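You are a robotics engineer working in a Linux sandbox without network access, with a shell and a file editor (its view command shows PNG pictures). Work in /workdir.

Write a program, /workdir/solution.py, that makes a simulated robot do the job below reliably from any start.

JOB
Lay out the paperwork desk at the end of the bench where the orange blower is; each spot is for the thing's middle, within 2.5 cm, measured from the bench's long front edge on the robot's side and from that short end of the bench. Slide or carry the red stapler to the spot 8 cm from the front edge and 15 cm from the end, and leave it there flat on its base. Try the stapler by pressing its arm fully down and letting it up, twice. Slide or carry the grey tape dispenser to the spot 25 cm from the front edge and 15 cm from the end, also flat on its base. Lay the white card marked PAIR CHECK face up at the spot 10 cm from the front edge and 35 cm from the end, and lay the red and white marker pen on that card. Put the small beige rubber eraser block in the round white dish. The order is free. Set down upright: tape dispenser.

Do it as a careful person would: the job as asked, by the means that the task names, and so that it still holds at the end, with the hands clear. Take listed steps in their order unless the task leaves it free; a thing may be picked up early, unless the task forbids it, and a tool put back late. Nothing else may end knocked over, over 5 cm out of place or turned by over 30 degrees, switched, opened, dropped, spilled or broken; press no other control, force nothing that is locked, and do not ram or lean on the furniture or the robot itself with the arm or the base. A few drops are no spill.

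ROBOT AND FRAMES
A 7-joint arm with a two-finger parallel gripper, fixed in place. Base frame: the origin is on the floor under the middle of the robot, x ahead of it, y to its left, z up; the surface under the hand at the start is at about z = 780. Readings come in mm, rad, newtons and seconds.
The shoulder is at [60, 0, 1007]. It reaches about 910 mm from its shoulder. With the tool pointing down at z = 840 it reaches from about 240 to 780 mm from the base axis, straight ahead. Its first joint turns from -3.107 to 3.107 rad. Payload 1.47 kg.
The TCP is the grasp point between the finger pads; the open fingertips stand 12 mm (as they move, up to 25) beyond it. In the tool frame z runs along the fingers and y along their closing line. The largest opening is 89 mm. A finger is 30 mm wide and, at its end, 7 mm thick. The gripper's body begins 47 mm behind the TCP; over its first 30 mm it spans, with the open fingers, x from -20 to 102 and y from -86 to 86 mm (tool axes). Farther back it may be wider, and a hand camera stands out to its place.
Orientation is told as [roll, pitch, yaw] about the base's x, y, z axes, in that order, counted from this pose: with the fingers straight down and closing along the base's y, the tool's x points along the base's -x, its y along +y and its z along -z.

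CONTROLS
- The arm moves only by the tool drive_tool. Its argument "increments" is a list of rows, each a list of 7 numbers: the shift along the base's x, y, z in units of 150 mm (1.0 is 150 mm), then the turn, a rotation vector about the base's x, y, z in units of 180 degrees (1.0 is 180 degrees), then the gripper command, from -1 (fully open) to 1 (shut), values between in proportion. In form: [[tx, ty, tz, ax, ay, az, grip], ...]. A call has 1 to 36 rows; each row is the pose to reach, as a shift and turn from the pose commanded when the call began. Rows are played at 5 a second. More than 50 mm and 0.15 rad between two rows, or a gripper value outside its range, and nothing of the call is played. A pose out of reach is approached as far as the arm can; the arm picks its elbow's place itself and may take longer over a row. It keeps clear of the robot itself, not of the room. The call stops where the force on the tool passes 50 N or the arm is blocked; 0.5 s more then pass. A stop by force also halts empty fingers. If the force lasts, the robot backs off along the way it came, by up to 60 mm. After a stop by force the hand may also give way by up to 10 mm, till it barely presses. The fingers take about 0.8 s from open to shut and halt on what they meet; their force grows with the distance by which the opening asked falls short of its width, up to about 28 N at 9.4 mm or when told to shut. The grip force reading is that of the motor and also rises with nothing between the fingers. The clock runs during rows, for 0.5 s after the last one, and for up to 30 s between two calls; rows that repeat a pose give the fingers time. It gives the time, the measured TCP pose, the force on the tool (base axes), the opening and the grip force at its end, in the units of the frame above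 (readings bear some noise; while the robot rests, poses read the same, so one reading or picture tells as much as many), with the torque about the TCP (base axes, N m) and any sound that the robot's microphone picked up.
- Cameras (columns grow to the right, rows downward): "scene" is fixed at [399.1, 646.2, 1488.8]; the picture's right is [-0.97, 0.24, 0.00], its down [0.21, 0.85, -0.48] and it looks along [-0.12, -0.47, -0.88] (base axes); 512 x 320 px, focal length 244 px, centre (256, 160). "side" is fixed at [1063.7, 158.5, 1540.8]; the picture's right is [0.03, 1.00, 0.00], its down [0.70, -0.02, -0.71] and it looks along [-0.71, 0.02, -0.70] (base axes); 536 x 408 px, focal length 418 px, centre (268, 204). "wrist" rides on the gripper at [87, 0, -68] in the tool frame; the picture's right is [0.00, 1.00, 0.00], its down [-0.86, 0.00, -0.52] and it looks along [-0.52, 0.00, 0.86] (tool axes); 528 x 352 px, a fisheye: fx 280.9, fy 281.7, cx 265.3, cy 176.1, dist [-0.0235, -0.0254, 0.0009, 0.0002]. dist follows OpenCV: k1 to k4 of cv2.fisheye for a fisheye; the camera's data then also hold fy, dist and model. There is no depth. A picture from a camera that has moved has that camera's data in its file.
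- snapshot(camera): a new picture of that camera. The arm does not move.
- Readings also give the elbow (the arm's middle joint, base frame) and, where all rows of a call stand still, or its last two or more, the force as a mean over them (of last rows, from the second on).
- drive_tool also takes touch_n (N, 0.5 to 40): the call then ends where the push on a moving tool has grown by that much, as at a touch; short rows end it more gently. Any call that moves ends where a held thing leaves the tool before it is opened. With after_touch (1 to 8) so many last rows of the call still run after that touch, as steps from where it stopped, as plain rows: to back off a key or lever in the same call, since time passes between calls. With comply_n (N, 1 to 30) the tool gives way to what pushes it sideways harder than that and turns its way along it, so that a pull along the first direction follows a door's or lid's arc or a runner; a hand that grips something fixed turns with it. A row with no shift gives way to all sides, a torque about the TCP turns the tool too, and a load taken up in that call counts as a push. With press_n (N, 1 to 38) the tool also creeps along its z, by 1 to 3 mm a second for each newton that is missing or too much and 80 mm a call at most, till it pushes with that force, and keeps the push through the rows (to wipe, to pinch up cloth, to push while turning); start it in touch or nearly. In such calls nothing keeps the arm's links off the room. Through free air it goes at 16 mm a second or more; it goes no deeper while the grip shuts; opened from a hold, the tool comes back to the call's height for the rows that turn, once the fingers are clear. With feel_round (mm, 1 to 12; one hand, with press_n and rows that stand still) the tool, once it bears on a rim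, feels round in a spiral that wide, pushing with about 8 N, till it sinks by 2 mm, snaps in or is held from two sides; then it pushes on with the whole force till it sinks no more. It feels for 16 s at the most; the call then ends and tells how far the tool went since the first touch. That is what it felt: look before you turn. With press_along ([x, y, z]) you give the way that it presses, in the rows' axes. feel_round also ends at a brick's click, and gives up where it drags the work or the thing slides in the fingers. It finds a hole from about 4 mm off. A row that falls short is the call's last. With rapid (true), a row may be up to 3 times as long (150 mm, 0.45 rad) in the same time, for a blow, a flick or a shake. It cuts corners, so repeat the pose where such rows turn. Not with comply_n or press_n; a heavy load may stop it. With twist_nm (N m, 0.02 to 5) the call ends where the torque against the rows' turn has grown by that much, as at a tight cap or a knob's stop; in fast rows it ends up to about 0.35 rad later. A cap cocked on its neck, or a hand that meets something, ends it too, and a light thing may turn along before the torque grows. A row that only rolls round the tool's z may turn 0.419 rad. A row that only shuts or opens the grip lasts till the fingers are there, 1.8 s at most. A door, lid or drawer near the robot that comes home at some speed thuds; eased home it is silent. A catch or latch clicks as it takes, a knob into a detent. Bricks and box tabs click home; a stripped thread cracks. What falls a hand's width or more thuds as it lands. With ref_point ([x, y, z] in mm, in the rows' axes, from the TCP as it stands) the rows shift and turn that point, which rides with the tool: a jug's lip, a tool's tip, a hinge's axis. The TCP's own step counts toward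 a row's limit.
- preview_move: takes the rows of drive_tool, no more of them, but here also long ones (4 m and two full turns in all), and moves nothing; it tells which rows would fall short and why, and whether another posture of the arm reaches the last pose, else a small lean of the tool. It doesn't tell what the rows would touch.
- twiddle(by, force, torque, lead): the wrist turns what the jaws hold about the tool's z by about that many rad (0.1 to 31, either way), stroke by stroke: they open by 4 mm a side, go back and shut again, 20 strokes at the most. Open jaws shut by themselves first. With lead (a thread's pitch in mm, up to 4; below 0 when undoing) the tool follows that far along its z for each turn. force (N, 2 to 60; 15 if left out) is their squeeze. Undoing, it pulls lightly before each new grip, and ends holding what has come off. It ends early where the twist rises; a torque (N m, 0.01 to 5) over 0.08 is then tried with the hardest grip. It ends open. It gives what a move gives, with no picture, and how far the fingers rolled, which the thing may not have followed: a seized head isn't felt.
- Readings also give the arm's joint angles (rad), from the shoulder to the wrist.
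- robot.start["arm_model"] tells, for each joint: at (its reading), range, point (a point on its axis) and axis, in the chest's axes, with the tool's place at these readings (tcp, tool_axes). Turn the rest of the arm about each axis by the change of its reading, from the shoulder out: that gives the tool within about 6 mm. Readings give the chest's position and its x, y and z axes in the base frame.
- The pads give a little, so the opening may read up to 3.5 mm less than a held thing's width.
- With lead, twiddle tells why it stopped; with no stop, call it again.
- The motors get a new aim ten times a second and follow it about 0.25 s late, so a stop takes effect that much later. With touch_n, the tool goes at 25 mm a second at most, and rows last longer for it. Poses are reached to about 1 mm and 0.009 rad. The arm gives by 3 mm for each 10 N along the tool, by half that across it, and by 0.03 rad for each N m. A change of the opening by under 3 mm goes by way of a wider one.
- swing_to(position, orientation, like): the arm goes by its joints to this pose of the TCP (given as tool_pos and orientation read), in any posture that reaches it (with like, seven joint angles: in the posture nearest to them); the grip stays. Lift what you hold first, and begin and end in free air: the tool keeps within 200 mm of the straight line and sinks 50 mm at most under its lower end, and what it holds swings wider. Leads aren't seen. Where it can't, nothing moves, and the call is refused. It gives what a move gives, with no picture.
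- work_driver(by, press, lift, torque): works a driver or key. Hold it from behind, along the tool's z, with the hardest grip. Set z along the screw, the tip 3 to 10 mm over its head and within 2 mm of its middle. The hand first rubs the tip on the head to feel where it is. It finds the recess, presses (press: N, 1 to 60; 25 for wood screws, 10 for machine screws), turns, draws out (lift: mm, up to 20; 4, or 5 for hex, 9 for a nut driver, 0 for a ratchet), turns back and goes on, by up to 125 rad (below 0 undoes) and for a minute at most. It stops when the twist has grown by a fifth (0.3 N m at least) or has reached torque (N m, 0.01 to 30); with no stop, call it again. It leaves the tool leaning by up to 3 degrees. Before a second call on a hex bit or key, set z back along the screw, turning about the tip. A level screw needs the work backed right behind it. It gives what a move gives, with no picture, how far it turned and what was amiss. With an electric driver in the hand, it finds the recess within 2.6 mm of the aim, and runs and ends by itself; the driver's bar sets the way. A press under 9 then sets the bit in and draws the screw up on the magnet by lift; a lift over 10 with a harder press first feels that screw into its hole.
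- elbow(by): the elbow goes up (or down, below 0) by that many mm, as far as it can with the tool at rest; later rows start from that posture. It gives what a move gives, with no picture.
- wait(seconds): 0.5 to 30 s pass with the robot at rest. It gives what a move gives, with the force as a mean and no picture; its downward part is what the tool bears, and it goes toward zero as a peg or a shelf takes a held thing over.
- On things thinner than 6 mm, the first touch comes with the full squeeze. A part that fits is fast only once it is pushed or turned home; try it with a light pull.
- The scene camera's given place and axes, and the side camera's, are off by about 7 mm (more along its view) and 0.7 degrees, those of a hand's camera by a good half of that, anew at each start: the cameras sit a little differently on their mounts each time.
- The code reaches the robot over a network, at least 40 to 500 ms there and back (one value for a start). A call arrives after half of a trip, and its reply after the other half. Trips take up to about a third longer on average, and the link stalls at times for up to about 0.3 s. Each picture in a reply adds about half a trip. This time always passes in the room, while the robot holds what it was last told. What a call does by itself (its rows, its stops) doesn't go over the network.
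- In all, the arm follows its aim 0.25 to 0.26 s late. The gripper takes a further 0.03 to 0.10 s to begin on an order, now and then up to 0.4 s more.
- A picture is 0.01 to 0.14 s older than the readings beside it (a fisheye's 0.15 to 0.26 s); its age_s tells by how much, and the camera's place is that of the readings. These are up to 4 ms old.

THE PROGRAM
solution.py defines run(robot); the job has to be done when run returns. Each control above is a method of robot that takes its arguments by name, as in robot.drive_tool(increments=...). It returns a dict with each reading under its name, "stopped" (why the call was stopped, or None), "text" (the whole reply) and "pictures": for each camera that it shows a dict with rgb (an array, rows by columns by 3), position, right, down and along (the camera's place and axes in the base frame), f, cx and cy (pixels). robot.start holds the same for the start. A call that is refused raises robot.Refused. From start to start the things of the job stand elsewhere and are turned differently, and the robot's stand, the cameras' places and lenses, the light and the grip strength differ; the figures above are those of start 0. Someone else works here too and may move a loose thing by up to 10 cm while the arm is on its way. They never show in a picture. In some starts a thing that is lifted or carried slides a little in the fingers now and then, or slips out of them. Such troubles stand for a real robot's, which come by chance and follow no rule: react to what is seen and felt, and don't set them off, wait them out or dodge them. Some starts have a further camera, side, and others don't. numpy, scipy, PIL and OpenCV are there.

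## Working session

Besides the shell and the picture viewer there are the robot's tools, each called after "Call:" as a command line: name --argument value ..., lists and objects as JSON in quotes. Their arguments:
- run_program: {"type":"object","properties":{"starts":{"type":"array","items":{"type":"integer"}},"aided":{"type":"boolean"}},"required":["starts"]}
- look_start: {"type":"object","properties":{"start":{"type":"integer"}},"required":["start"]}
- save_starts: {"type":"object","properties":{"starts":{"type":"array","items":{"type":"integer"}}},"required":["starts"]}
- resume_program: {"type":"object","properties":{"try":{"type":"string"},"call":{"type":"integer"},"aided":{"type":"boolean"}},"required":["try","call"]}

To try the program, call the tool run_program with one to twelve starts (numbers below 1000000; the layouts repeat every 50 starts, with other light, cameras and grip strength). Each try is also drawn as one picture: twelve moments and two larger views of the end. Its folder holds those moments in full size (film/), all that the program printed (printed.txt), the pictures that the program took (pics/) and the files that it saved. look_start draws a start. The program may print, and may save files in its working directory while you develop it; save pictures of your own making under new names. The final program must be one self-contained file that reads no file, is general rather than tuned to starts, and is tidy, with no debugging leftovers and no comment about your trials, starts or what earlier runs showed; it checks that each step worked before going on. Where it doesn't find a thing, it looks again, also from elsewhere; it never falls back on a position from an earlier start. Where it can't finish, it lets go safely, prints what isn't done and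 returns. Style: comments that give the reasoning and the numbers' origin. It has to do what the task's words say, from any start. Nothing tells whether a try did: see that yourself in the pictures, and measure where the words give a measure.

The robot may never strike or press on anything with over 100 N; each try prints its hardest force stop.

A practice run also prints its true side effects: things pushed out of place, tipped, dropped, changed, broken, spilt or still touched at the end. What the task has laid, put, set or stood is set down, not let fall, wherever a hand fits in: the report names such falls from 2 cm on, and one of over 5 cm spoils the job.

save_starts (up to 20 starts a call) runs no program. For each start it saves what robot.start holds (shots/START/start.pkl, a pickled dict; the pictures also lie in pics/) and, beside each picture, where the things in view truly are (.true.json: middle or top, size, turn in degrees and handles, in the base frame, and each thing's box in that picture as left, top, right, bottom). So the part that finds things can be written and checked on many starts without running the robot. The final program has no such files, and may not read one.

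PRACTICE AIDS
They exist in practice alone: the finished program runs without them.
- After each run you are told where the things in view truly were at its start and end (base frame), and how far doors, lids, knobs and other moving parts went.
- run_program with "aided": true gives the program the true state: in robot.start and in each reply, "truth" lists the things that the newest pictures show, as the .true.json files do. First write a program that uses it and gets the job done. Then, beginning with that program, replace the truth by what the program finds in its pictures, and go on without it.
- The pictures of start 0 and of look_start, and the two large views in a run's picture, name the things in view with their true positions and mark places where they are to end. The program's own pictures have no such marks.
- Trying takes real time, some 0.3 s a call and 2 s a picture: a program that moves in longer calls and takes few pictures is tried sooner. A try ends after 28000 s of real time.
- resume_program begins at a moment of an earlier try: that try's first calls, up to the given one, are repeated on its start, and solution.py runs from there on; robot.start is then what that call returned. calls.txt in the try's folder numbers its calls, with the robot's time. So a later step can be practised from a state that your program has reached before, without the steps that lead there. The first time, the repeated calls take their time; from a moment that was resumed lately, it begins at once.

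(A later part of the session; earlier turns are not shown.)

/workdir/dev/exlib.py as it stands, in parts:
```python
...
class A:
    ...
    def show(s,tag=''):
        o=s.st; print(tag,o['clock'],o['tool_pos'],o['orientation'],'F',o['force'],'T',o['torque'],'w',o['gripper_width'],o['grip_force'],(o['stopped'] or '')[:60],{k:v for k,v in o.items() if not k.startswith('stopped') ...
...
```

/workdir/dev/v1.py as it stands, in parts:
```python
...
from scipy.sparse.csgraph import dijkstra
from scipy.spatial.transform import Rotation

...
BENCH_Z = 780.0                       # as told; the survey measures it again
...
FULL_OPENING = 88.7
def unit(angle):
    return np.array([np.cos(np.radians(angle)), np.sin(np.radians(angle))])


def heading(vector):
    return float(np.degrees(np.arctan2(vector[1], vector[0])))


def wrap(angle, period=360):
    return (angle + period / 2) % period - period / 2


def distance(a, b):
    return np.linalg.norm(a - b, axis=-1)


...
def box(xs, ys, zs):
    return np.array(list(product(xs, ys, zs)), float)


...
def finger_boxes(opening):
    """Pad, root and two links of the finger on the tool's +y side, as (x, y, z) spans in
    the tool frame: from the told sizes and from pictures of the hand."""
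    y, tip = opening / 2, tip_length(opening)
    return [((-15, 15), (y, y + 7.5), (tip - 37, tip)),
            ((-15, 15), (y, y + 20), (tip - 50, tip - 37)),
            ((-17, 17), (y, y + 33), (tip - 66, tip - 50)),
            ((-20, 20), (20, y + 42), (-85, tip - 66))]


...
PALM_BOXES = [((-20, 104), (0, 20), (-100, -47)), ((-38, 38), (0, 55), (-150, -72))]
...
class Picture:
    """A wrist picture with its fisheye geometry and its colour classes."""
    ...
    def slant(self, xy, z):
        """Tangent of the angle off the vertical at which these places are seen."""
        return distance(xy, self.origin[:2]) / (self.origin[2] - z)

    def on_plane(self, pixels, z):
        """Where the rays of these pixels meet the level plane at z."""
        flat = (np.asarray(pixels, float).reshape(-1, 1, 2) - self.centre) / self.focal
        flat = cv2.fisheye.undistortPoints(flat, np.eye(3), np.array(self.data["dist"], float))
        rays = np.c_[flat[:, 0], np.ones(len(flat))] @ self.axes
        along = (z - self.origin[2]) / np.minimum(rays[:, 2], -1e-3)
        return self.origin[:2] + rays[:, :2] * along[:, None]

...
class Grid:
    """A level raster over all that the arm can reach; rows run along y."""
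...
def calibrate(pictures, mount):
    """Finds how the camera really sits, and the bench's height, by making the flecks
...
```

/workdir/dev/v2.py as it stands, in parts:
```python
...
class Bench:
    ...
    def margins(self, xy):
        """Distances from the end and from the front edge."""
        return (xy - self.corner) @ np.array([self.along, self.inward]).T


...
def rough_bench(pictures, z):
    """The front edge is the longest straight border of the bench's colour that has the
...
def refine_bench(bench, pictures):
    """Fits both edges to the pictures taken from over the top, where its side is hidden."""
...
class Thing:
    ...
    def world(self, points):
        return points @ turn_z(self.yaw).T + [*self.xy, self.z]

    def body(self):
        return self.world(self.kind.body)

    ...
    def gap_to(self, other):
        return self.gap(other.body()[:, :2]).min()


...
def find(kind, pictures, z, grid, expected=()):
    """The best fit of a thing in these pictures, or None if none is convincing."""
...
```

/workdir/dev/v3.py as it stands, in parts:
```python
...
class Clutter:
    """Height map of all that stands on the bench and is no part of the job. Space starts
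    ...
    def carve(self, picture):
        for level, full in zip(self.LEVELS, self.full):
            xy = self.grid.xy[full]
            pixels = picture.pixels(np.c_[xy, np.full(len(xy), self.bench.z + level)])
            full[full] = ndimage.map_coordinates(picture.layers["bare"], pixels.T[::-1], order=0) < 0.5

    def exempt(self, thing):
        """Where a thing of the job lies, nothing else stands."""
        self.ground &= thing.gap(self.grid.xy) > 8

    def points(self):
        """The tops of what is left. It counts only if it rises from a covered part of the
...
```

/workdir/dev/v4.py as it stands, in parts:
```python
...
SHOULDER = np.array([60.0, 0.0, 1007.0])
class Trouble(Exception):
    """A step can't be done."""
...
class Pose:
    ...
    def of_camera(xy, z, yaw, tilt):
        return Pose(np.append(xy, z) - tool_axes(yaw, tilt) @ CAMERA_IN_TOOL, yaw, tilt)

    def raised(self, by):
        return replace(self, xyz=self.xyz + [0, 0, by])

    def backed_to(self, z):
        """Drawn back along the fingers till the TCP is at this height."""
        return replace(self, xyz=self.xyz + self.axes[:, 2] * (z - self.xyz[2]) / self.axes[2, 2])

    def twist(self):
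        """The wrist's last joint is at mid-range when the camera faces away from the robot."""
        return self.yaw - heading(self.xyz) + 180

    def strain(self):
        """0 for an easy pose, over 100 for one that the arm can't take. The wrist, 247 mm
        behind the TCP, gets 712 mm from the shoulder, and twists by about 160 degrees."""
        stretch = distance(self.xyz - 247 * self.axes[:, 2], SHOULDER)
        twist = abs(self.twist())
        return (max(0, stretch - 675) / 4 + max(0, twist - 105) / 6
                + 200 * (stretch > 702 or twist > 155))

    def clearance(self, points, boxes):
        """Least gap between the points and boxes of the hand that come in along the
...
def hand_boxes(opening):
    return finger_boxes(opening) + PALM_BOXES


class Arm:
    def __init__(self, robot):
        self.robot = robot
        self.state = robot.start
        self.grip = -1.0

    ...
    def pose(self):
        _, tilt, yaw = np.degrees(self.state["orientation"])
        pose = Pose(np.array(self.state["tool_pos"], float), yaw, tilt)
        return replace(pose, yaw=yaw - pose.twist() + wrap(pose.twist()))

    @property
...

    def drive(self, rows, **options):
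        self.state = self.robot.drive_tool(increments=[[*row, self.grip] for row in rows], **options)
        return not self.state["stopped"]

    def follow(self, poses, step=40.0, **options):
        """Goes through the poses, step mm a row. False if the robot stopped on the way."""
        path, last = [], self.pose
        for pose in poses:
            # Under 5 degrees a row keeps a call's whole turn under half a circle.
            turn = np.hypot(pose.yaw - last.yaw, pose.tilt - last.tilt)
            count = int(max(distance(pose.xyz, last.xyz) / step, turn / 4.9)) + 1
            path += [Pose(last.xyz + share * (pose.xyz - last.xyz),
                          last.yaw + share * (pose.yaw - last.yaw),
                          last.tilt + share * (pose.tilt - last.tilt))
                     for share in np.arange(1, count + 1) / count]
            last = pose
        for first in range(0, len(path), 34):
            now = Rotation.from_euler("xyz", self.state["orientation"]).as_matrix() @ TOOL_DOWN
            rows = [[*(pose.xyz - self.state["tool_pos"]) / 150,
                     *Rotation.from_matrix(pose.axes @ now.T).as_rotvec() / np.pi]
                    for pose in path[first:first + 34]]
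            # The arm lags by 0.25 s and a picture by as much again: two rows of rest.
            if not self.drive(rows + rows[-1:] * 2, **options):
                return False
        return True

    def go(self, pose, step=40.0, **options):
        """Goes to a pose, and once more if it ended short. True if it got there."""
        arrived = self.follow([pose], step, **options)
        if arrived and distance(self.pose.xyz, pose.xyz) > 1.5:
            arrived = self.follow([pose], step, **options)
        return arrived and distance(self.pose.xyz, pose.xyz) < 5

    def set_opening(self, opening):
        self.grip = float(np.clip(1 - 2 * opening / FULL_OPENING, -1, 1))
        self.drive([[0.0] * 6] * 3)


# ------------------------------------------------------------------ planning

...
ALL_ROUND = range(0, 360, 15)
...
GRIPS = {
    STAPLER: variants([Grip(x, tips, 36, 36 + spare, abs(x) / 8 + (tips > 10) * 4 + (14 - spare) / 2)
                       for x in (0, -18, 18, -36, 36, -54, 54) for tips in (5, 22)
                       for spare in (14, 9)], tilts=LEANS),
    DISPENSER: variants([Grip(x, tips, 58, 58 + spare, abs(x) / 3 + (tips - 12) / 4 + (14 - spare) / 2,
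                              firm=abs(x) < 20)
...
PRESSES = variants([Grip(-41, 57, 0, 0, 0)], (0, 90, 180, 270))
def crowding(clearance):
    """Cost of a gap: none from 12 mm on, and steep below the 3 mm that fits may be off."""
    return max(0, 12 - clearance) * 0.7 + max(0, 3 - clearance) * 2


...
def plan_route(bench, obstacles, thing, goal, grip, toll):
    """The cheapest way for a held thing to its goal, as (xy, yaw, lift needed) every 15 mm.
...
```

```bash
cd /workdir/dev; cat > v5.py <<'E'
from v4 import *
# ----------------------------------------------------------------------- job

# The spots asked for, as distances from the bench's end and from its front edge.
SPOTS = {STAPLER: (150, 80), DISPENSER: (150, 250), CARD: (350, 100)}
WEIGHTS = {STAPLER: 2.1, DISPENSER: 6.1}      # N, as the wrist feels them; the rest is light
DISH_FLOOR = 8.0
DISH_LEEWAY = 47.0                    # it may end 50 mm out of place; 3 mm for the measuring
ATTEMPTS = 6


def around(xy, radii, step=15):
    return np.array([xy + radius * unit(angle) for radius in radii
                     for angle in (range(0, 360, step) if radius else [0])])


class Desk:
    def __init__(self, robot):
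        self.robot = robot
        self.arm = Arm(robot)
        self.mount = np.zeros(6)
        self.bench = self.clutter = self.dish_home = None
        self.things = {}
        self.presses = 0

    # -- looking

    def snapshot(self):
        return self.robot.snapshot(camera="wrist")["pictures"]["wrist"]

    def overviews(self):
        """Camera poses over the clutter's front, so that its faces are seen edge on, and
        over the desk. They are turned and leant differently, which the calibration needs."""
        views = ((700, 270, 370, -125, 30), (480, 290, 370, -180, 15),
                 (170, 360, 420, -90, 30), (120, 120, 350, 0, 10))
        return [Pose.of_camera(self.bench.spot(u, v), self.bench.z + height,
                               heading(self.bench.along) + turn, tilt).untwisted()
                for u, v, height, turn, tilt in views]

    def survey(self):
        """Finds the bench, the camera's true seat, the clutter and the things."""
        self.arm.set_opening(FULL_OPENING)
        shots = []
        for bearing in (65, 30, -5, -40, 100):        # the last two only if need be
            pose = Pose.of_camera(480 * unit(bearing), BENCH_Z + 400, bearing - 180, 30)
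            if not shots:
                self.arm.swing(pose)
            self.arm.follow([pose])
            shots.append(self.snapshot())
            if len(shots) >= 3:
                self.bench = rough_bench([Picture(s, FULL_OPENING, self.mount) for s in shots], BENCH_Z)
                if self.bench:
                    break
        else:
            raise Trouble("the bench's end with the blower isn't in sight")
        for pose in self.overviews():
            self.arm.follow([pose])
            shots.append(self.snapshot())
        z = calibrate([Picture(s, FULL_OPENING, self.mount) for s in shots], self.mount)
        pictures = [Picture(s, FULL_OPENING, self.mount) for s in shots]
        self.bench = refine_bench(rough_bench(pictures, z) or self.bench, pictures)
        self.clutter = Clutter(self.bench, pictures)
        for kind in KINDS:
            self.note(find(kind, pictures, z, Grid(3.0)))

    def note(self, thing):
        """Keeps a new fit. A dish that has jumped was moved by someone else, and then
        belongs where they put it."""
        if thing is None:
            return
        if thing.kind is DISH:
            if self.dish_home is None:
                self.dish_home = thing.xy
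            elif DISH in self.things and distance(thing.xy, self.things[DISH].xy) > 15:
                self.dish_home = self.dish_home + thing.xy - self.things[DISH].xy
        self.things[thing.kind] = thing
        self.clutter.exempt(thing)

    def look(self, wanted, held=None):
        """Takes a picture, seeks one thing in it and checks on the others in plain view.
        True if the wanted one was found."""
        corners = held and held.world(box(*[(-size / 2 - 6, size / 2 + 6) for size in held.kind.size[:2]],
                                          (0, held.kind.size[2])))
        picture = Picture(self.snapshot(), self.arm.opening, self.mount, corners)
        self.clutter.carve(picture)
        z, found = self.bench.z, False
        for kind in KINDS:
            known = self.things.get(kind)
            if kind is wanted:
                middle, reach = picture.on_plane(picture.centre, z)[0], picture.origin[2] - z + 60
            elif known and picture.slant(known.xy, z) < 0.7 and not (held and held.kind is kind):
                middle, reach = known.xy, 180
            else:
                continue
            fit = find(kind, [picture], z, Grid(3.0, middle - reach, middle + reach),
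                       [known] if known else [])
            if kind is wanted:
                found = fit is not None
                self.note(fit)
            elif fit and fit.score > kind.sure + 0.12:
                self.note(fit)
        return found

    def locate(self, kind):
        """Looks for a thing from here, then from over its last place, then from all over."""
        self.arm.set_opening(FULL_OPENING)
        if self.look(kind):
            return self.things[kind]
        poses = self.overviews()
        if kind in self.things:
            xy = self.things[kind].xy
            poses = [Pose.of_camera(xy, self.bench.z + 300, heading(xy) - 180 + turn, 30)
                     for turn in (45, -45)] + poses
        for pose in poses:
            self.travel(pose)
            if self.look(kind):
                return self.things[kind]
        raise Trouble(f"the {kind.name} is nowhere to be seen")

    # -- keeping clear

    def obstacles(self, *ignored):
        """Points on all that stands up from the bench, save the ignored kinds."""
        return np.vstack([self.clutter.points()] + [
            thing.body() for kind, thing in self.things.items() if kind not in (CARD, *ignored)])

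    def room(self, *ignored):
        """A function that gives the distance in plan from places to the nearest obstacle."""
        tree = cKDTree(self.obstacles(*ignored)[:, :2])
        return lambda xy: tree.query(xy)[0]

    def safe_level(self, xy, obstacles):
        """TCP height at which the hand, 105 mm in radius, can move 40 mm any way with its
        fingertips 25 mm over everything; no lower than is good for a look."""
        near = obstacles[distance(obstacles[:, :2], xy) < 145, 2]
        return near.max(initial=self.bench.z + 110) + 50

    def hover(self, pose):
        return pose.backed_to(self.safe_level(pose.xyz[:2], self.obstacles()))

    def rise(self):
        pose = self.arm.pose
        hover = self.hover(pose)
        if hover.xyz[2] > pose.xyz[2] + 5:
            self.arm.follow([hover], step=25)

    def travel(self, pose):
        """Takes the empty hand to a pose over everything that is on the way."""
        self.rise()
        start, obstacles = self.arm.pose, self.obstacles()
        path = start.towards(pose, int(distance(start.xyz, pose.xyz) / 38) + 1)
        path = [p.raised(max(0, self.safe_level(p.xyz[:2], obstacles) - p.xyz[2])) for p in path]
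        if not self.arm.follow(path):
            self.rise()

    def hand_cost(self, pose, grip, obstacles):
        near = obstacles[distance(obstacles[:, :2], pose.xyz[:2]) < 170]
        if pose.tilt:                 # a leaning hand can meet an obstacle's side as well
            near = np.vstack([near, near - np.outer(near[:, 2] - self.bench.z, [0, 0, 0.4])])
        return crowding(pose.clearance(near, hand_boxes(max(grip.opening, grip.width))))

    def choose_grip(self, thing, grips):
        """The grip that is easiest for the arm and keeps the hand clearest."""
        obstacles = self.obstacles(thing.kind, *([ERASER] if thing.kind is DISH else []))
        level = self.safe_level(thing.xy, obstacles)
        options = []
        for grip in grips:
            pose = grip.pose(thing).untwisted()
            cost = grip.cost + max(pose.strain(), pose.backed_to(level).strain())
            cost += 3 * max(0, 3 - pose.clearance(thing.body(), PALM_BOXES))
            cost += abs(pose.yaw - self.arm.pose.yaw) / 120
            options.append((cost, pose, replace(grip, turn=pose.yaw - thing.yaw)))
        best_cost, best = np.inf, None
        for cost, pose, grip in sorted(options, key=lambda option: option[0]):
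            if cost < best_cost:
                cost += self.hand_cost(pose, grip, obstacles)
                if cost < best_cost:
                    best_cost, best = cost, grip
        return best

    def free_place(self, thing):
        """The nearest place with room for the hand all round, off the desk's spots."""
        spots = [Thing(kind, self.bench.spot(*spot), heading(self.bench.along), self.bench.z)
                 for kind, spot in SPOTS.items() if kind is not thing.kind]
        taken = spots + [card for card in [self.things.get(CARD)] if card]
        tree = cKDTree(np.vstack([self.obstacles(thing.kind)] + [t.body() for t in taken])[:, :2])
        places = around(thing.xy, range(0, 301, 15), 10)
        tip = unit(thing.yaw) * thing.kind.size[0] / 2
        short = np.maximum(0, 85 - self.room(thing.kind)(places))
        for part in (places - tip, places, places + tip):
            short += np.maximum(0, thing.kind.size[1] / 2 + 15 - tree.query(part)[0]) * 3
            short += np.maximum(0, 45 - self.bench.margins(part).min(axis=1)) * 3
        far = np.maximum(0, distance(places, SHOULDER[:2]) - 650)
        best = places[np.argmin(8 * short + 3 * far + distance(places, thing.xy))]
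        return replace(thing, xy=best, z=self.bench.z)

    # -- handling

    def approach(self, kind, grips):
        """Hovers over a thing, seen afresh, and returns it with the grip to use."""
        thing = self.things.get(kind) or self.locate(kind)
        for _ in range(4):
            grip = self.choose_grip(thing, grips)
            hover = self.hover(grip.pose(thing))
            self.travel(hover)
            thing = self.locate(kind)
            grip = self.choose_grip(thing, grips)
            pose, now = self.hover(grip.pose(thing)), self.arm.pose
            if distance(pose.xyz, now.xyz) < 45 and abs(pose.yaw - now.yaw) < 40:
                break
        self.arm.set_opening(grip.opening)
        self.travel(self.hover(grip.pose(thing)))
        return thing, grip

    def back_off(self, kind):
        self.rise()
        return self.locate(kind)

    def pick(self, thing, grip):
        """Feels its way down round a thing and grips it. True if the width is right."""
        if not self.arm.go(grip.pose(thing), step=5, touch_n=4):
            print(f"touched something on the way down to the {thing.kind.name}")
            return False
        self.arm.set_opening(0)
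        if abs(self.arm.opening - grip.width) < 5:
            return True
        print(f"missed the {thing.kind.name}")
        self.arm.set_opening(grip.opening)
        return False

    def in_hand(self, thing, grip):
        """Where the held thing is now."""
        pose = self.arm.pose
        thing = replace(thing, yaw=pose.yaw - grip.turn)
        shift = pose.xyz - grip.pose(thing).xyz
        return replace(thing, xy=thing.xy + shift[:2], z=thing.z + shift[2])

    def carry(self, thing, grip, goal):
        """Carries a thing 12 mm over whatever is under it, so that a slip does no harm."""
        route = plan_route(self.bench, self.obstacles(thing.kind), thing, goal, grip, toll=0.1)
        poses = [grip.pose(replace(thing, xy=xy, yaw=yaw, z=self.bench.z + lift + 12))
                 for xy, yaw, lift in route]
        return self.arm.follow(poses, step=20) and self.arm.go(poses[-1], step=20)

    def lower(self, grip, goal):
        """Lowers the held thing till its weight is taken. True if that was at the goal's level."""
        pose = grip.pose(goal)
        self.arm.follow([pose.raised(-5)], step=1.5, touch_n=WEIGHTS.get(goal.kind, 0) + 2)
        return self.arm.pose.xyz[2] < pose.xyz[2] + 9

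    def choose_goal(self, thing, grip, goals):
        """Of goals that are as good for the job, the one that suits this grip best."""
        obstacles = self.obstacles(thing.kind, *([DISH] if thing.kind is ERASER else []))
        options = []
        for goal in goals:
            pose = grip.pose(goal).untwisted()
            goal = replace(goal, yaw=pose.yaw - grip.turn)
            options.append((pose.strain() + self.hand_cost(pose, grip, obstacles)
                            + abs(goal.yaw - thing.yaw) / 20, goal))
        return min(options, key=lambda option: option[0])[1]

    def move(self, kind, goals=None, support=None):
        """One try at taking a thing to one of goals(), or else just to a free place. The
        support that it is to lie on or in is looked at once more before it is let down."""
        thing, grip = self.approach(kind, GRIPS[kind])
        if self.pick(thing, grip):
            def holding():
                return abs(self.arm.opening - grip.width) < 6

            delivered = False
            if goals and grip.firm:
                goal = self.choose_goal(thing, grip, goals())
                delivered = self.carry(thing, grip, goal)
                if delivered and support:
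                    held = self.in_hand(thing, grip)
                    self.look(support, held)
                    goal = self.choose_goal(held, grip, goals())
                    if distance(goal.xy, held.xy) > 10 or abs(goal.yaw - held.yaw) > 20:
                        delivered = self.carry(held, grip, goal)
                delivered = delivered and self.lower(grip, goal)
            if holding() and not delivered:
                held = self.in_hand(thing, grip)
                goal = self.free_place(held)
                self.carry(held, grip, goal)
                if holding():
                    goal = replace(self.in_hand(thing, grip), z=self.bench.z)
                    self.lower(grip, goal)
            held = self.in_hand(thing, grip)
            self.things[kind] = replace(held, z=goal.z)
            if holding():
                self.arm.set_opening(grip.width + 8)
            else:
                print(f"the {kind.name} slipped out of the fingers")
        self.back_off(kind)

    def drag_dish(self, xy):
        dish, grip = self.approach(DISH, GRIPS[DISH])
        # An eraser that leans inside may stop the fingers early; 8 mm under the rim will do.
        self.arm.go(grip.pose(dish), step=5, touch_n=3)
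        short = self.arm.pose.xyz[2] - grip.pose(dish).xyz[2]
        if short < DISH.size[2] - 8 - grip.tips:
            self.arm.set_opening(grip.width)
            self.arm.go(grip.pose(replace(dish, xy=xy)).raised(short), step=4, touch_n=12)
            self.arm.set_opening(grip.opening)
        # This shift is the robot's own, so it must not be taken for someone else's.
        self.things.pop(DISH)
        if self.eraser_in_dish(dish):
            self.things[ERASER] = replace(self.things[ERASER], xy=self.arm.pose.xyz[:2])
        self.back_off(DISH)

    def slide_card(self):
        """One stroke. The fingers creep over the card by a tenth to a quarter of the way, so
        strokes are kept to 105 mm; 12 N is enough for the pads to take it along."""
        card, grip = self.approach(CARD, GRIPS[CARD])
        goal = replace(card, xy=self.spot(CARD) + 0.1 * (self.spot(CARD) - card.xy).clip(-80, 80))
        route = plan_route(self.bench, self.obstacles(), card, goal, grip, toll=3)[:8]
        pose = grip.pose(card)
        if self.arm.go(pose.raised(8), step=5, touch_n=4):
            self.arm.follow([pose.raised(-4)], step=1.5, touch_n=3)
            level = self.arm.pose.xyz[2] - pose.xyz[2]
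            self.arm.drive([[0.0] * 6] * 4, press_n=12)
            self.arm.follow([grip.pose(replace(card, xy=xy)).raised(level) for xy, _, _ in route[1:]],
                            step=10, press_n=12)
            self.things[CARD] = replace(card, xy=self.arm.pose.xyz[:2])
        self.back_off(CARD)

    def press_stapler(self):
        """The arm's spring takes 7 N over its 12 mm of travel, so 11 N at that depth means
        that it has come down on the base."""
        stapler, grip = self.approach(STAPLER, PRESSES)
        top = grip.pose(stapler)
        while self.presses < 2 and self.arm.go(top.raised(8), step=5, touch_n=4):
            free = self.arm.push()
            self.arm.follow([top.raised(-10)], step=2)
            for _ in range(7):
                if self.arm.push() - free > 11:
                    break
                self.arm.drive([[0, 0, -1.5 / 150, 0, 0, 0]] * 3)
            depth = top.xyz[2] - self.arm.pose.xyz[2]
            pressed = self.arm.push() - free > 11 and 8 < depth < 17
            self.arm.follow([top.raised(10)], step=4)
            if not pressed:
                break
            self.presses += 1
        self.back_off(STAPLER)

    # -- laying out

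    def spot(self, kind):
        return self.bench.spot(*SPOTS[kind])

    def thing(self, kind):
        return self.things.get(kind) or self.locate(kind)

    def dish_places(self, places, *ignored):
        """Cost of having the dish at each place: close to others or to the bench's edge."""
        gaps = self.room(DISH, ERASER, PEN, *ignored)(places) - 45
        edge = min(50, self.bench.margins(self.dish_home).min()) - self.bench.margins(places).min(axis=1)
        return crowding(gaps + 4) + 3 * np.maximum(0, edge)

    def arrange(self, kind):
        """The pose at a thing's spot and the dish's last place that leave most to spare, of
        the spot's 25 mm, of the dish's 50 mm and between the two."""
        thing, dish = self.thing(kind), self.thing(DISH)
        places = np.vstack([dish.xy, around(self.dish_home, (12, 22, 30, 36, 41, 45))])
        away = distance(places, self.dish_home)
        dish_cost = (self.dish_places(places, kind) + away / 10 + np.maximum(0, away - 38)
                     + 100 * (away > DISH_LEEWAY) + 5 * (distance(places, dish.xy) > 0))
        room = self.room(kind, DISH, ERASER, PEN)
        rim = kind.body[np.abs(kind.body[:, 1]) == kind.size[1] / 2]
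        options = []
        for xy, turn in product(around(self.spot(kind), (0, 7, 13, 17, 20), 20), range(-80, 91, 10)):
            goal = replace(thing, xy=xy, yaw=heading(self.bench.along) + turn, z=self.bench.z)
            off, gaps = distance(xy, self.spot(kind)), goal.gap(places) - 45
            costs = dish_cost + 0.5 * np.maximum(0, 16 - gaps) + 3 * np.maximum(0, 2 - gaps)
            cost = (costs.min() + off / 4 + max(0, off - 14) + abs(turn) / 25
                    + crowding(room(goal.world(rim)[:, :2]).min() - 8))
            options.append((cost, goal, places[np.argmin(costs)]))
        return min(options, key=lambda option: option[0])[1:]

    def clear_pen_from(self, *places):
        if min(place.gap_to(self.thing(PEN)) for place in places) < 6:
            self.move(PEN)

    def set_out(self, kind):
        """One try at standing the stapler or the dispenser on its spot. Where the dish leaves
        no 12 mm for a finger beside it, the dish is first drawn aside."""
        goal, dish_xy = self.arrange(kind)
        dish = self.things[DISH]
        if goal.gap(dish.xy) - 45 < 12:
            places = around(dish_xy, range(0, 41, 4))
            aside = places[np.argmin(self.dish_places(places, kind) + distance(places, dish_xy) / 4
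                                     + 2 * np.maximum(0, 45 + 16 - goal.gap(places)))]
            self.clear_pen_from(replace(dish, xy=aside))
            self.drag_dish(aside)
            if goal.gap(self.things[DISH].xy) - 45 < 9:
                return
        self.clear_pen_from(goal)
        self.move(kind, lambda: [goal, replace(goal, yaw=goal.yaw + 180)])

    def return_dish(self):
        places = around(self.dish_home, (0, 12, 22, 30, 34, 38, 41, 43, 45), 5)
        gaps = np.min([self.thing(kind).gap(places) for kind in (STAPLER, DISPENSER)], axis=0) - 45
        self.drag_dish(places[np.argmin(self.dish_places(places, STAPLER, DISPENSER)
                                        + distance(places, self.dish_home) / 2
                                        + 2 * np.maximum(0, 3 - gaps))])

    def lay_card(self):
        card = self.thing(CARD)
        self.clear_pen_from(card, replace(card, xy=self.spot(CARD)))
        self.slide_card()

    def lay_pen(self):
        self.move(PEN, lambda: [replace(self.things[CARD], kind=PEN, z=self.bench.z + CARD.size[2],
                                        yaw=self.things[CARD].yaw + turn) for turn in (0, 180)], CARD)

    def put_eraser(self):
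        self.thing(DISH)
        self.move(ERASER, lambda: [Thing(ERASER, self.things[DISH].xy, yaw, self.bench.z + DISH_FLOOR)
                                   for yaw in ALL_ROUND], DISH)

    # -- checking

    def off_spot(self, kind):
        return distance(self.thing(kind).xy, self.spot(kind))

    def eraser_in_dish(self, dish):
        """Within 15 mm of the middle it can't be lying across the 82 mm wide mouth."""
        return ERASER in self.things and distance(self.things[ERASER].xy, dish.xy) < 15

    def steps(self):
        """(what is to be done, whether it is, one try at it, tries allowed). The eraser goes
        first and the card late, as that clears the others' spots and the card's way. Of the
        spots' 25 mm, 3 are kept for the measuring."""
        return [
            ("put the eraser in the dish", lambda: self.eraser_in_dish(self.thing(DISH)),
             self.put_eraser, ATTEMPTS),
            ("stand the stapler on its spot", lambda: self.off_spot(STAPLER) < 22,
             lambda: self.set_out(STAPLER), ATTEMPTS),
            ("press the stapler twice", lambda: self.presses >= 2, self.press_stapler, 3),
            ("stand the tape dispenser on its spot", lambda: self.off_spot(DISPENSER) < 22,
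             lambda: self.set_out(DISPENSER), ATTEMPTS),
            ("draw the dish back to its place",
             lambda: distance(self.thing(DISH).xy, self.dish_home) < DISH_LEEWAY, self.return_dish, 3),
            ("lay the card on its spot",
             lambda: self.off_spot(CARD) < (20 if self.pen_on_card() else 10), self.lay_card, 14),
            ("lay the pen on the card", self.pen_on_card, self.lay_pen, ATTEMPTS),
        ]

    def pen_on_card(self):
        return self.thing(CARD).gap(self.thing(PEN).xy) < -18

    def inspect(self):
        """Looks at each thing once more from straight above."""
        for kind in (PEN, CARD, STAPLER, DISPENSER, DISH, ERASER):
            xy = self.thing(kind).xy
            pose = Pose.of_camera(xy, self.bench.z + 300, heading(xy) - 180, 30)
            if distance(pose.xyz[:2], self.arm.pose.xyz[:2]) > 40:
                self.travel(pose)
            self.locate(kind)

    def lay_out(self):
        """Works through the steps, checks the whole desk, and mends what has gone amiss.
        Returns what isn't done."""
        self.survey()
        for _ in range(3):
            for name, done, attempt, tries in self.steps():
                for _ in range(tries):
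                    if done():
                        break
                    print("about to", name)
                    attempt()
            self.inspect()
            undone = [name for name, done, _, _ in self.steps() if not done()]
            if not undone:
                break
        return undone


def run(robot):
    desk = Desk(robot)
    undone = desk.lay_out()
    print("not done: " + "; ".join(undone) if undone else "the desk is laid out")
E
python - <<'E'
s=open('v1.py').read()
s=s.replace("from scipy.spatial.transform","from scipy.spatial import cKDTree\nfrom scipy.spatial.transform")
open('v1.py','w').write(s)
s=open('v4.py').read()
s=s.replace('''    def strain(self):''','''    def untwisted(self):
        """The same pose with its yaw counted so that the wrist can get there."""
        return replace(self, yaw=self.yaw - self.twist() + wrap(self.twist()))

    def towards(self, other, count):
        return [Pose(self.xyz + share * (other.xyz - self.xyz),
                     self.yaw + share * (other.yaw - self.yaw),
                     self.tilt + share * (other.tilt - self.tilt))
                for share in np.arange(1, count + 1) / count]

    def strain(self):''')
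s=s.replace('''        pose = Pose(np.array(self.state["tool_pos"], float), yaw, tilt)
        return replace(pose, yaw=yaw - pose.twist() + wrap(pose.twist()))
''','''        return Pose(np.array(self.state["tool_pos"], float), yaw, tilt).untwisted()
''')
a=s.index("            count = int(max(distance"); b=s.index("            last = pose\n")
s=s[:a]+"            path += last.towards(pose, int(max(distance(pose.xyz, last.xyz) / step, turn / 4.9)) + 1)\n"+s[b:]
s=s.replace('''    def drive(self''','''    def push(self):
        """The upward force on the tool."""
        return self.state.get("mean force", self.state["force"])[2]

    def swing(self, pose):
        """Goes to a pose by the joints, ending with the elbow up and the wrist at mid-range."""
        self.state = self.robot.swing_to(
            position=pose.xyz.tolist(), orientation=np.radians([0, pose.tilt, pose.yaw]).tolist(),
            like=[np.radians(heading(pose.xyz)), -0.5, 0, 1.7, 0, 1.4, 0])

    def drive(self''')
s=s.replace('''    def set_opening(self, opening):
        self.grip = float(np.clip(1 - 2 * opening / FULL_OPENING, -1, 1))
        self.drive([[0.0] * 6] * 3)
''','''    def set_opening(self, opening):
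        grip = float(np.clip(1 - 2 * opening / FULL_OPENING, -1, 1))
        if grip != self.grip:
            self.grip = grip
            self.drive([[0.0] * 6] * 3)
''').replace("self.grip = -1.0","self.grip = None")
s=s.replace("return max(0, 12 - clearance) * 0.7 + max(0, 3 - clearance) * 2","return np.maximum(0, 12 - clearance) * 0.7 + np.maximum(0, 3 - clearance) * 2")
s=s.replace("self.robot.drive_tool(increments=[[*row, self.grip] for row in rows], **options)","self.robot.drive_tool(\n            increments=[[*map(float, row), self.grip] for row in rows], **options)")
open('v4.py','w').write(s)
E
cat > dbg.py <<'E'


# ---- DEBUG (development only)
import pickle as _pk, time as _time
_NAMES = {'stapler': 'stapler', 'tape dispenser': 'tape dispenser', 'card': 'check card', 'marker pen': 'marker pen', 'eraser': 'crepe eraser', 'dish': 'dipping dish'}
_LOG = []; _T = {}; _D = []
def _uv(xy): return np.round(_D[0].bench.margins(np.array(xy[:2]))).astype(int).tolist() if _D and _D[0].bench else None
class _Spy:
    def __init__(s, r): s.r = r; s.start = r.start; s.Refused = r.Refused; s.n = 0; s.last = r.start
    def __getattr__(s, name):
        f = getattr(s.r, name)
        def call(**k):
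            o = f(**k); s.n += 1
            for t in o.get('truth') or []: _T[t['name']] = t
            if name == 'snapshot':
                _LOG.append(dict(n=s.n, pic=o['pictures']['wrist'], at=s.last, truth=o.get('truth'), mount=_D[0].mount.copy(), things={k.name: (t.xy, t.yaw, t.z) for k, t in _D[0].things.items()}))
            elif 'tool_pos' in o:
                s.last = o
                opt = {a: b for a, b in k.items() if a != 'increments'}
                print(f"      #{s.n} t{o['clock']:.0f} {name[:5]} r{len(k.get('increments', []))} uv{_uv(o['tool_pos'])} h{o['tool_pos'][2]-780:.1f} rpy{np.round(np.degrees(o['orientation'])).astype(int).tolist()} w{o['gripper_width']} F{o.get('mean force', o['force'])} j3 {o['joint angles'][2]:.1f}", opt if name[0] == 'd' and opt else '', (o['stopped'] or '')[:70], o.get('heard') or '')
            return o
        return call
_note = Desk.note
def _note2(self, thing):
    if thing is not None:
        t = _T.get(_NAMES[thing.kind.name]); e = ''
        if t and 'centre' in t: e = f"err {np.round(thing.xy - t['centre'][:2], 1)} {wrap(thing.yaw - t['yaw'], thing.kind.period or 1):.0f} z{t['centre'][2]-780:.0f}"
        print(f"    fit[{len(_LOG)-1}] {thing.kind.name} {_uv(thing.xy)} yaw{wrap(thing.yaw):.0f} s{thing.score:.2f}", e)
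    _note(self, thing)
Desk.note = _note2
def _wrap(name, show):
    f = getattr(Desk, name)
    def g(self, *a, **k):
        r = f(self, *a, **k); print('  ', name, show(self, a, r)); return r
    setattr(Desk, name, g)
_wrap('approach', lambda s, a, r: (a[0].name, {k: (round(float(v), 1)) for k, v in vars(r[1]).items()}, 'clear', round(float(r[1].pose(r[0]).clearance(s.obstacles(a[0], ERASER if a[0] is DISH else None), hand_boxes(max(r[1].opening, r[1].width)))), 1)))
_wrap('arrange', lambda s, a, r: (_uv(r[0].xy), round(r[0].yaw), 'dish', _uv(r[1]), 'home', _uv(s.dish_home), 'gap', round(float(r[0].gap(r[1]) - 45))))
_wrap('free_place', lambda s, a, r: (r.kind.name, _uv(r.xy)))
_look = Desk.look
def _look2(self, wanted, held=None):
    r = _look(self, wanted, held)
    if not r: print(f'    NOT FOUND[{len(_LOG)-1}]', wanted.name)
    return r
Desk.look = _look2
_init = Desk.__init__
def _init2(self, robot): _init(self, robot); _D[:] = [self]
Desk.__init__ = _init2
_run = run
def run(robot):
    t0 = _time.process_time(); _LOG.clear(); _T.clear(); _D.clear()
    try: _run(_Spy(robot))
    finally:
        d = _D[0]
        _pk.dump(dict(log=_LOG, bench=d.bench and vars(d.bench), home=d.dish_home), open('log.pkl', 'wb'))
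        print('cpu', round(_time.process_time() - t0), 'pictures', len(_LOG))
E
cat > build.py <<'E'
import sys,re
parts=[re.sub(r'^from v\d import \*\n','\n\n',open(f'/workdir/dev/v{k}.py').read()) for k in range(1,6)]
s=''.join(parts)
if '--debug' in sys.argv: s+=open('/workdir/dev/dbg.py').read()
open('/workdir/solution.py','w').write(s); compile(s,'solution.py','exec'); print(len(s.splitlines()),'lines')
E
python build.py --debug; python -c "import v5"
```

```text
1401 lines
```

Call:
run_program --starts '[0]' --aided true

```text
start 0: the program ran to its end; ended at 362 s after 160 calls; force stops 0; side effects: none; picture: runs/009_start0/film.png
truly, at the start (base frame, mm): stapler middle [645.0, -48.0, 796.0], turned -45.0 degrees; bench end top [325.0, 340.0, 780.0], turned -45.0 degrees; stapler arm middle [646.0, -49.0, 821.0], turned to -0.0 degrees (shut 0.0, open 9.0); tape dispenser middle [682.0, 26.0, 816.0], turned -45.0 degrees; check card middle [523.0, 156.0, 781.0], turned -45.0 degrees; marker pen middle [473.0, 291.0, 789.0], turned 115.0 degrees; crepe eraser middle [343.0, 439.0, 788.0], turned 1.0 degrees; dip dish top [287.0, 549.0, 788.0], turned -40.0 degrees; dipping dish middle [287.0, 549.0, 803.0], turned -40.0 degrees; parcel scale tare button middle [554.0, 314.0, 799.0], slid to -0.0 (shut 0.0, open 2.0); short end of the ankle strap middle [629.0, 235.0, 866.0]; blower switch middle [480.0, 566.0, 836.0], turned to -12.0 degrees (shut -12.0, open 12.0); heat dial middle [426.0, 617.0, 840.0], turned to -45.0 degrees (shut -45.0, open 45.0); parcel scale middle [576.0, 414.0, 789.0], turned -45.0 degrees
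truly, at the end (base frame, mm): stapler middle [201.0, 339.0, 796.0], turned -45.0 degrees; bench end top [325.0, 340.0, 780.0], turned -45.0 degrees; stapler arm middle [202.0, 338.0, 821.0], turned to -0.0 degrees (shut 0.0, open 9.0); tape dispenser middle [328.0, 462.0, 816.0], turned 5.0 degrees; check card middle [355.0, 215.0, 781.0], turned -44.0 degrees; marker pen middle [357.0, 216.0, 791.0], turned 136.0 degrees; crepe eraser middle [284.0, 552.0, 796.0], turned -14.0 degrees; dip dish top [286.0, 551.0, 788.0], turned -40.0 degrees; dipping dish middle [286.0, 551.0, 803.0], turned -40.0 degrees; heat dial middle [426.0, 617.0, 840.0], turned to -45.0 degrees (shut -45.0, open 45.0); blower switch middle [480.0, 566.0, 836.0], turned to -12.0 degrees (shut -12.0, open 12.0); blower head middle [514.0, 656.0, 945.0], turned to -0.0 degrees (shut -30.0, open 25.0); hot-air blower middle [491.0, 633.0, 872.0], turned -45.0 degrees; parcel scale middle [576.0, 414.0, 789.0], turned -45.0 degrees; parcel scale tare button middle [554.0, 314.0, 799.0], slid to -0.0 (shut 0.0, open 2.0)
truly, parts that move: stapler arm turns from 0 (shut) to 9 (open) degrees: -0 at the start, -0 to 9 on the way, -0 at the end; parcel scale tare button slides from 0 (shut) to 2 (open) mm: -0 at the start, -0 to -0 on the way, -0 at the end; blower switch turns from -12 (shut) to 12 (open) degrees: -12 at the start, -12 to -12 on the way, -12 at the end; heat dial turns from -45 (shut) to 45 (open) degrees: -45 at the start, -45 to -45 on the way, -45 at the end; blower head turns from -30 (shut) to 25 (open) degrees: -0 at the start, -0 to -0 on the way, -0 at the end; silver left shoe ankle chain turns from -70 (shut) to 70 (open) degrees: 0 at the start, 0 to 0 on the way,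 0 at the end; silver right shoe ankle chain turns from -70 (shut) to 70 (open) degrees: 0 at the start, 0 to 0 on the way, 0 at the end
.23, 0.01, -0.24] j3 -0.1   
    fit[25] card [352, 103] yaw136 s0.66 err [ 1.7 -0.4] 0 z1
      #144 t336 drive r12 uv[352, 103] h30.0 rpy[0, 0, -44] w16.6 F[-0.6, 0.5, 0.8] j3 -0.1 {'touch_n': 2} stopped in row 9: the force on the tool changed by as much as was aske 
      #145 t337 drive r3 uv[352, 103] h30.0 rpy[0, 0, -43] w24.3 F[-0.06, 0.07, 0.1] j3 -0.1   
      #146 t339 drive r8 uv[352, 102] h161.0 rpy[0, 0, -43] w24.3 F[-0.31, -0.3, 0.18] j3 -0.1   
      #147 t341 drive r3 uv[352, 102] h161.0 rpy[0, 0, -43] w89.1 F[-0.04, 0.18, 0.02] j3 -0.1   
    fit[26] card [351, 103] yaw136 s0.90 err [ 1.1 -0.3] -0 z1
    fit[26] marker pen [352, 103] yaw136 s0.46 err [ 0.3 -1.4] -0 z11
      #149 t348 drive r26 uv[342, 64] h196.8 rpy[0, 30, -149] w89.1 F[-0.05, -0.01, -0.21] j3 0.3   
    fit[27] stapler [150, 81] yaw-44 s1.00 err [-3.   2.6] 1 z16
    fit[27] card [351, 102] yaw136 s0.94 err [ 0.4 -0.4] 0 z1
    fit[27] marker pen [352, 102] yaw136 s0.53 err [-0.4 -2.2] -0 z11
    fit[28] stapler [150, 81] yaw-44 s1.00 err [-3.   2.5] 1 z16
    fit[28] card [351, 102] yaw136 s0.94 err [ 0.4 -0.5] 0 z1
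    fit[28] marker pen [352, 102] yaw136 s0.52 err [-0.4 -2.2] -0 z11
      #152 t352 drive r12 uv[161, 40] h198.1 rpy[0, 30, -120] w89.1 F[0.03, 0.1, 0.12] j3 0.5   
    fit[29] stapler [154, 80] yaw-45 s1.00 err [-0.6 -0.5] 0 z16
    fit[29] card [352, 102] yaw136 s0.89 err [ 0.8 -0.9] -0 z1
      #154 t355 drive r7 uv[162, 217] h198.4 rpy[0, 30, -125] w89.1 F[0.07, 0.31, 0.31] j3 0.7   
    fit[30] eraser [60, 291] yaw166 s0.98 err [-1.2  1.6] -0 z16
    fit[30] dish [65, 290] yaw0 s0.94 err [ 0.2 -1.4] 0 z23
    fit[30] tape dispenser [156, 257] yaw4 s0.81 err [-1.3 -0.6] -1 z36
      #156 t358 drive r6 uv[77, 250] h239.8 rpy[0, 30, -118] w89.1 F[0.35, 0.3, 0.48] j3 0.9   
    fit[31] eraser [62, 290] yaw166 s0.98 err [-0.5 -0.6] -0 z16
    fit[31] tape dispenser [155, 257] yaw3 s0.61 err [-1.7  0.6] -2 z36
    NOT FOUND[31] dish
      #158 t361 drive r12 uv[103, 272] h241.0 rpy[0, 30, -72] w89.1 F[-0.07, -0.12, 0.34] j3 0.7   
    fit[32] eraser [63, 290] yaw166 s0.96 err [ 0.4 -0.5] -0 z16
    fit[32] dish [65, 291] yaw0 s0.81 err [ 0.7 -0.9] 0 z23
    fit[32] tape dispenser [155, 258] yaw3 s0.57 err [-1.2  0.9] -2 z36
    fit[33] eraser [62, 290] yaw166 s0.96 err [ 0.3 -0.4] -0 z16
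    fit[33] dish [65, 291] yaw0 s0.79 err [ 0.6 -0.8] 0 z23
    fit[33] tape dispenser [155, 258] yaw3 s0.59 err [-1.2  0.8] -2 z36
the desk is laid out
cpu 18 pictures 34
```

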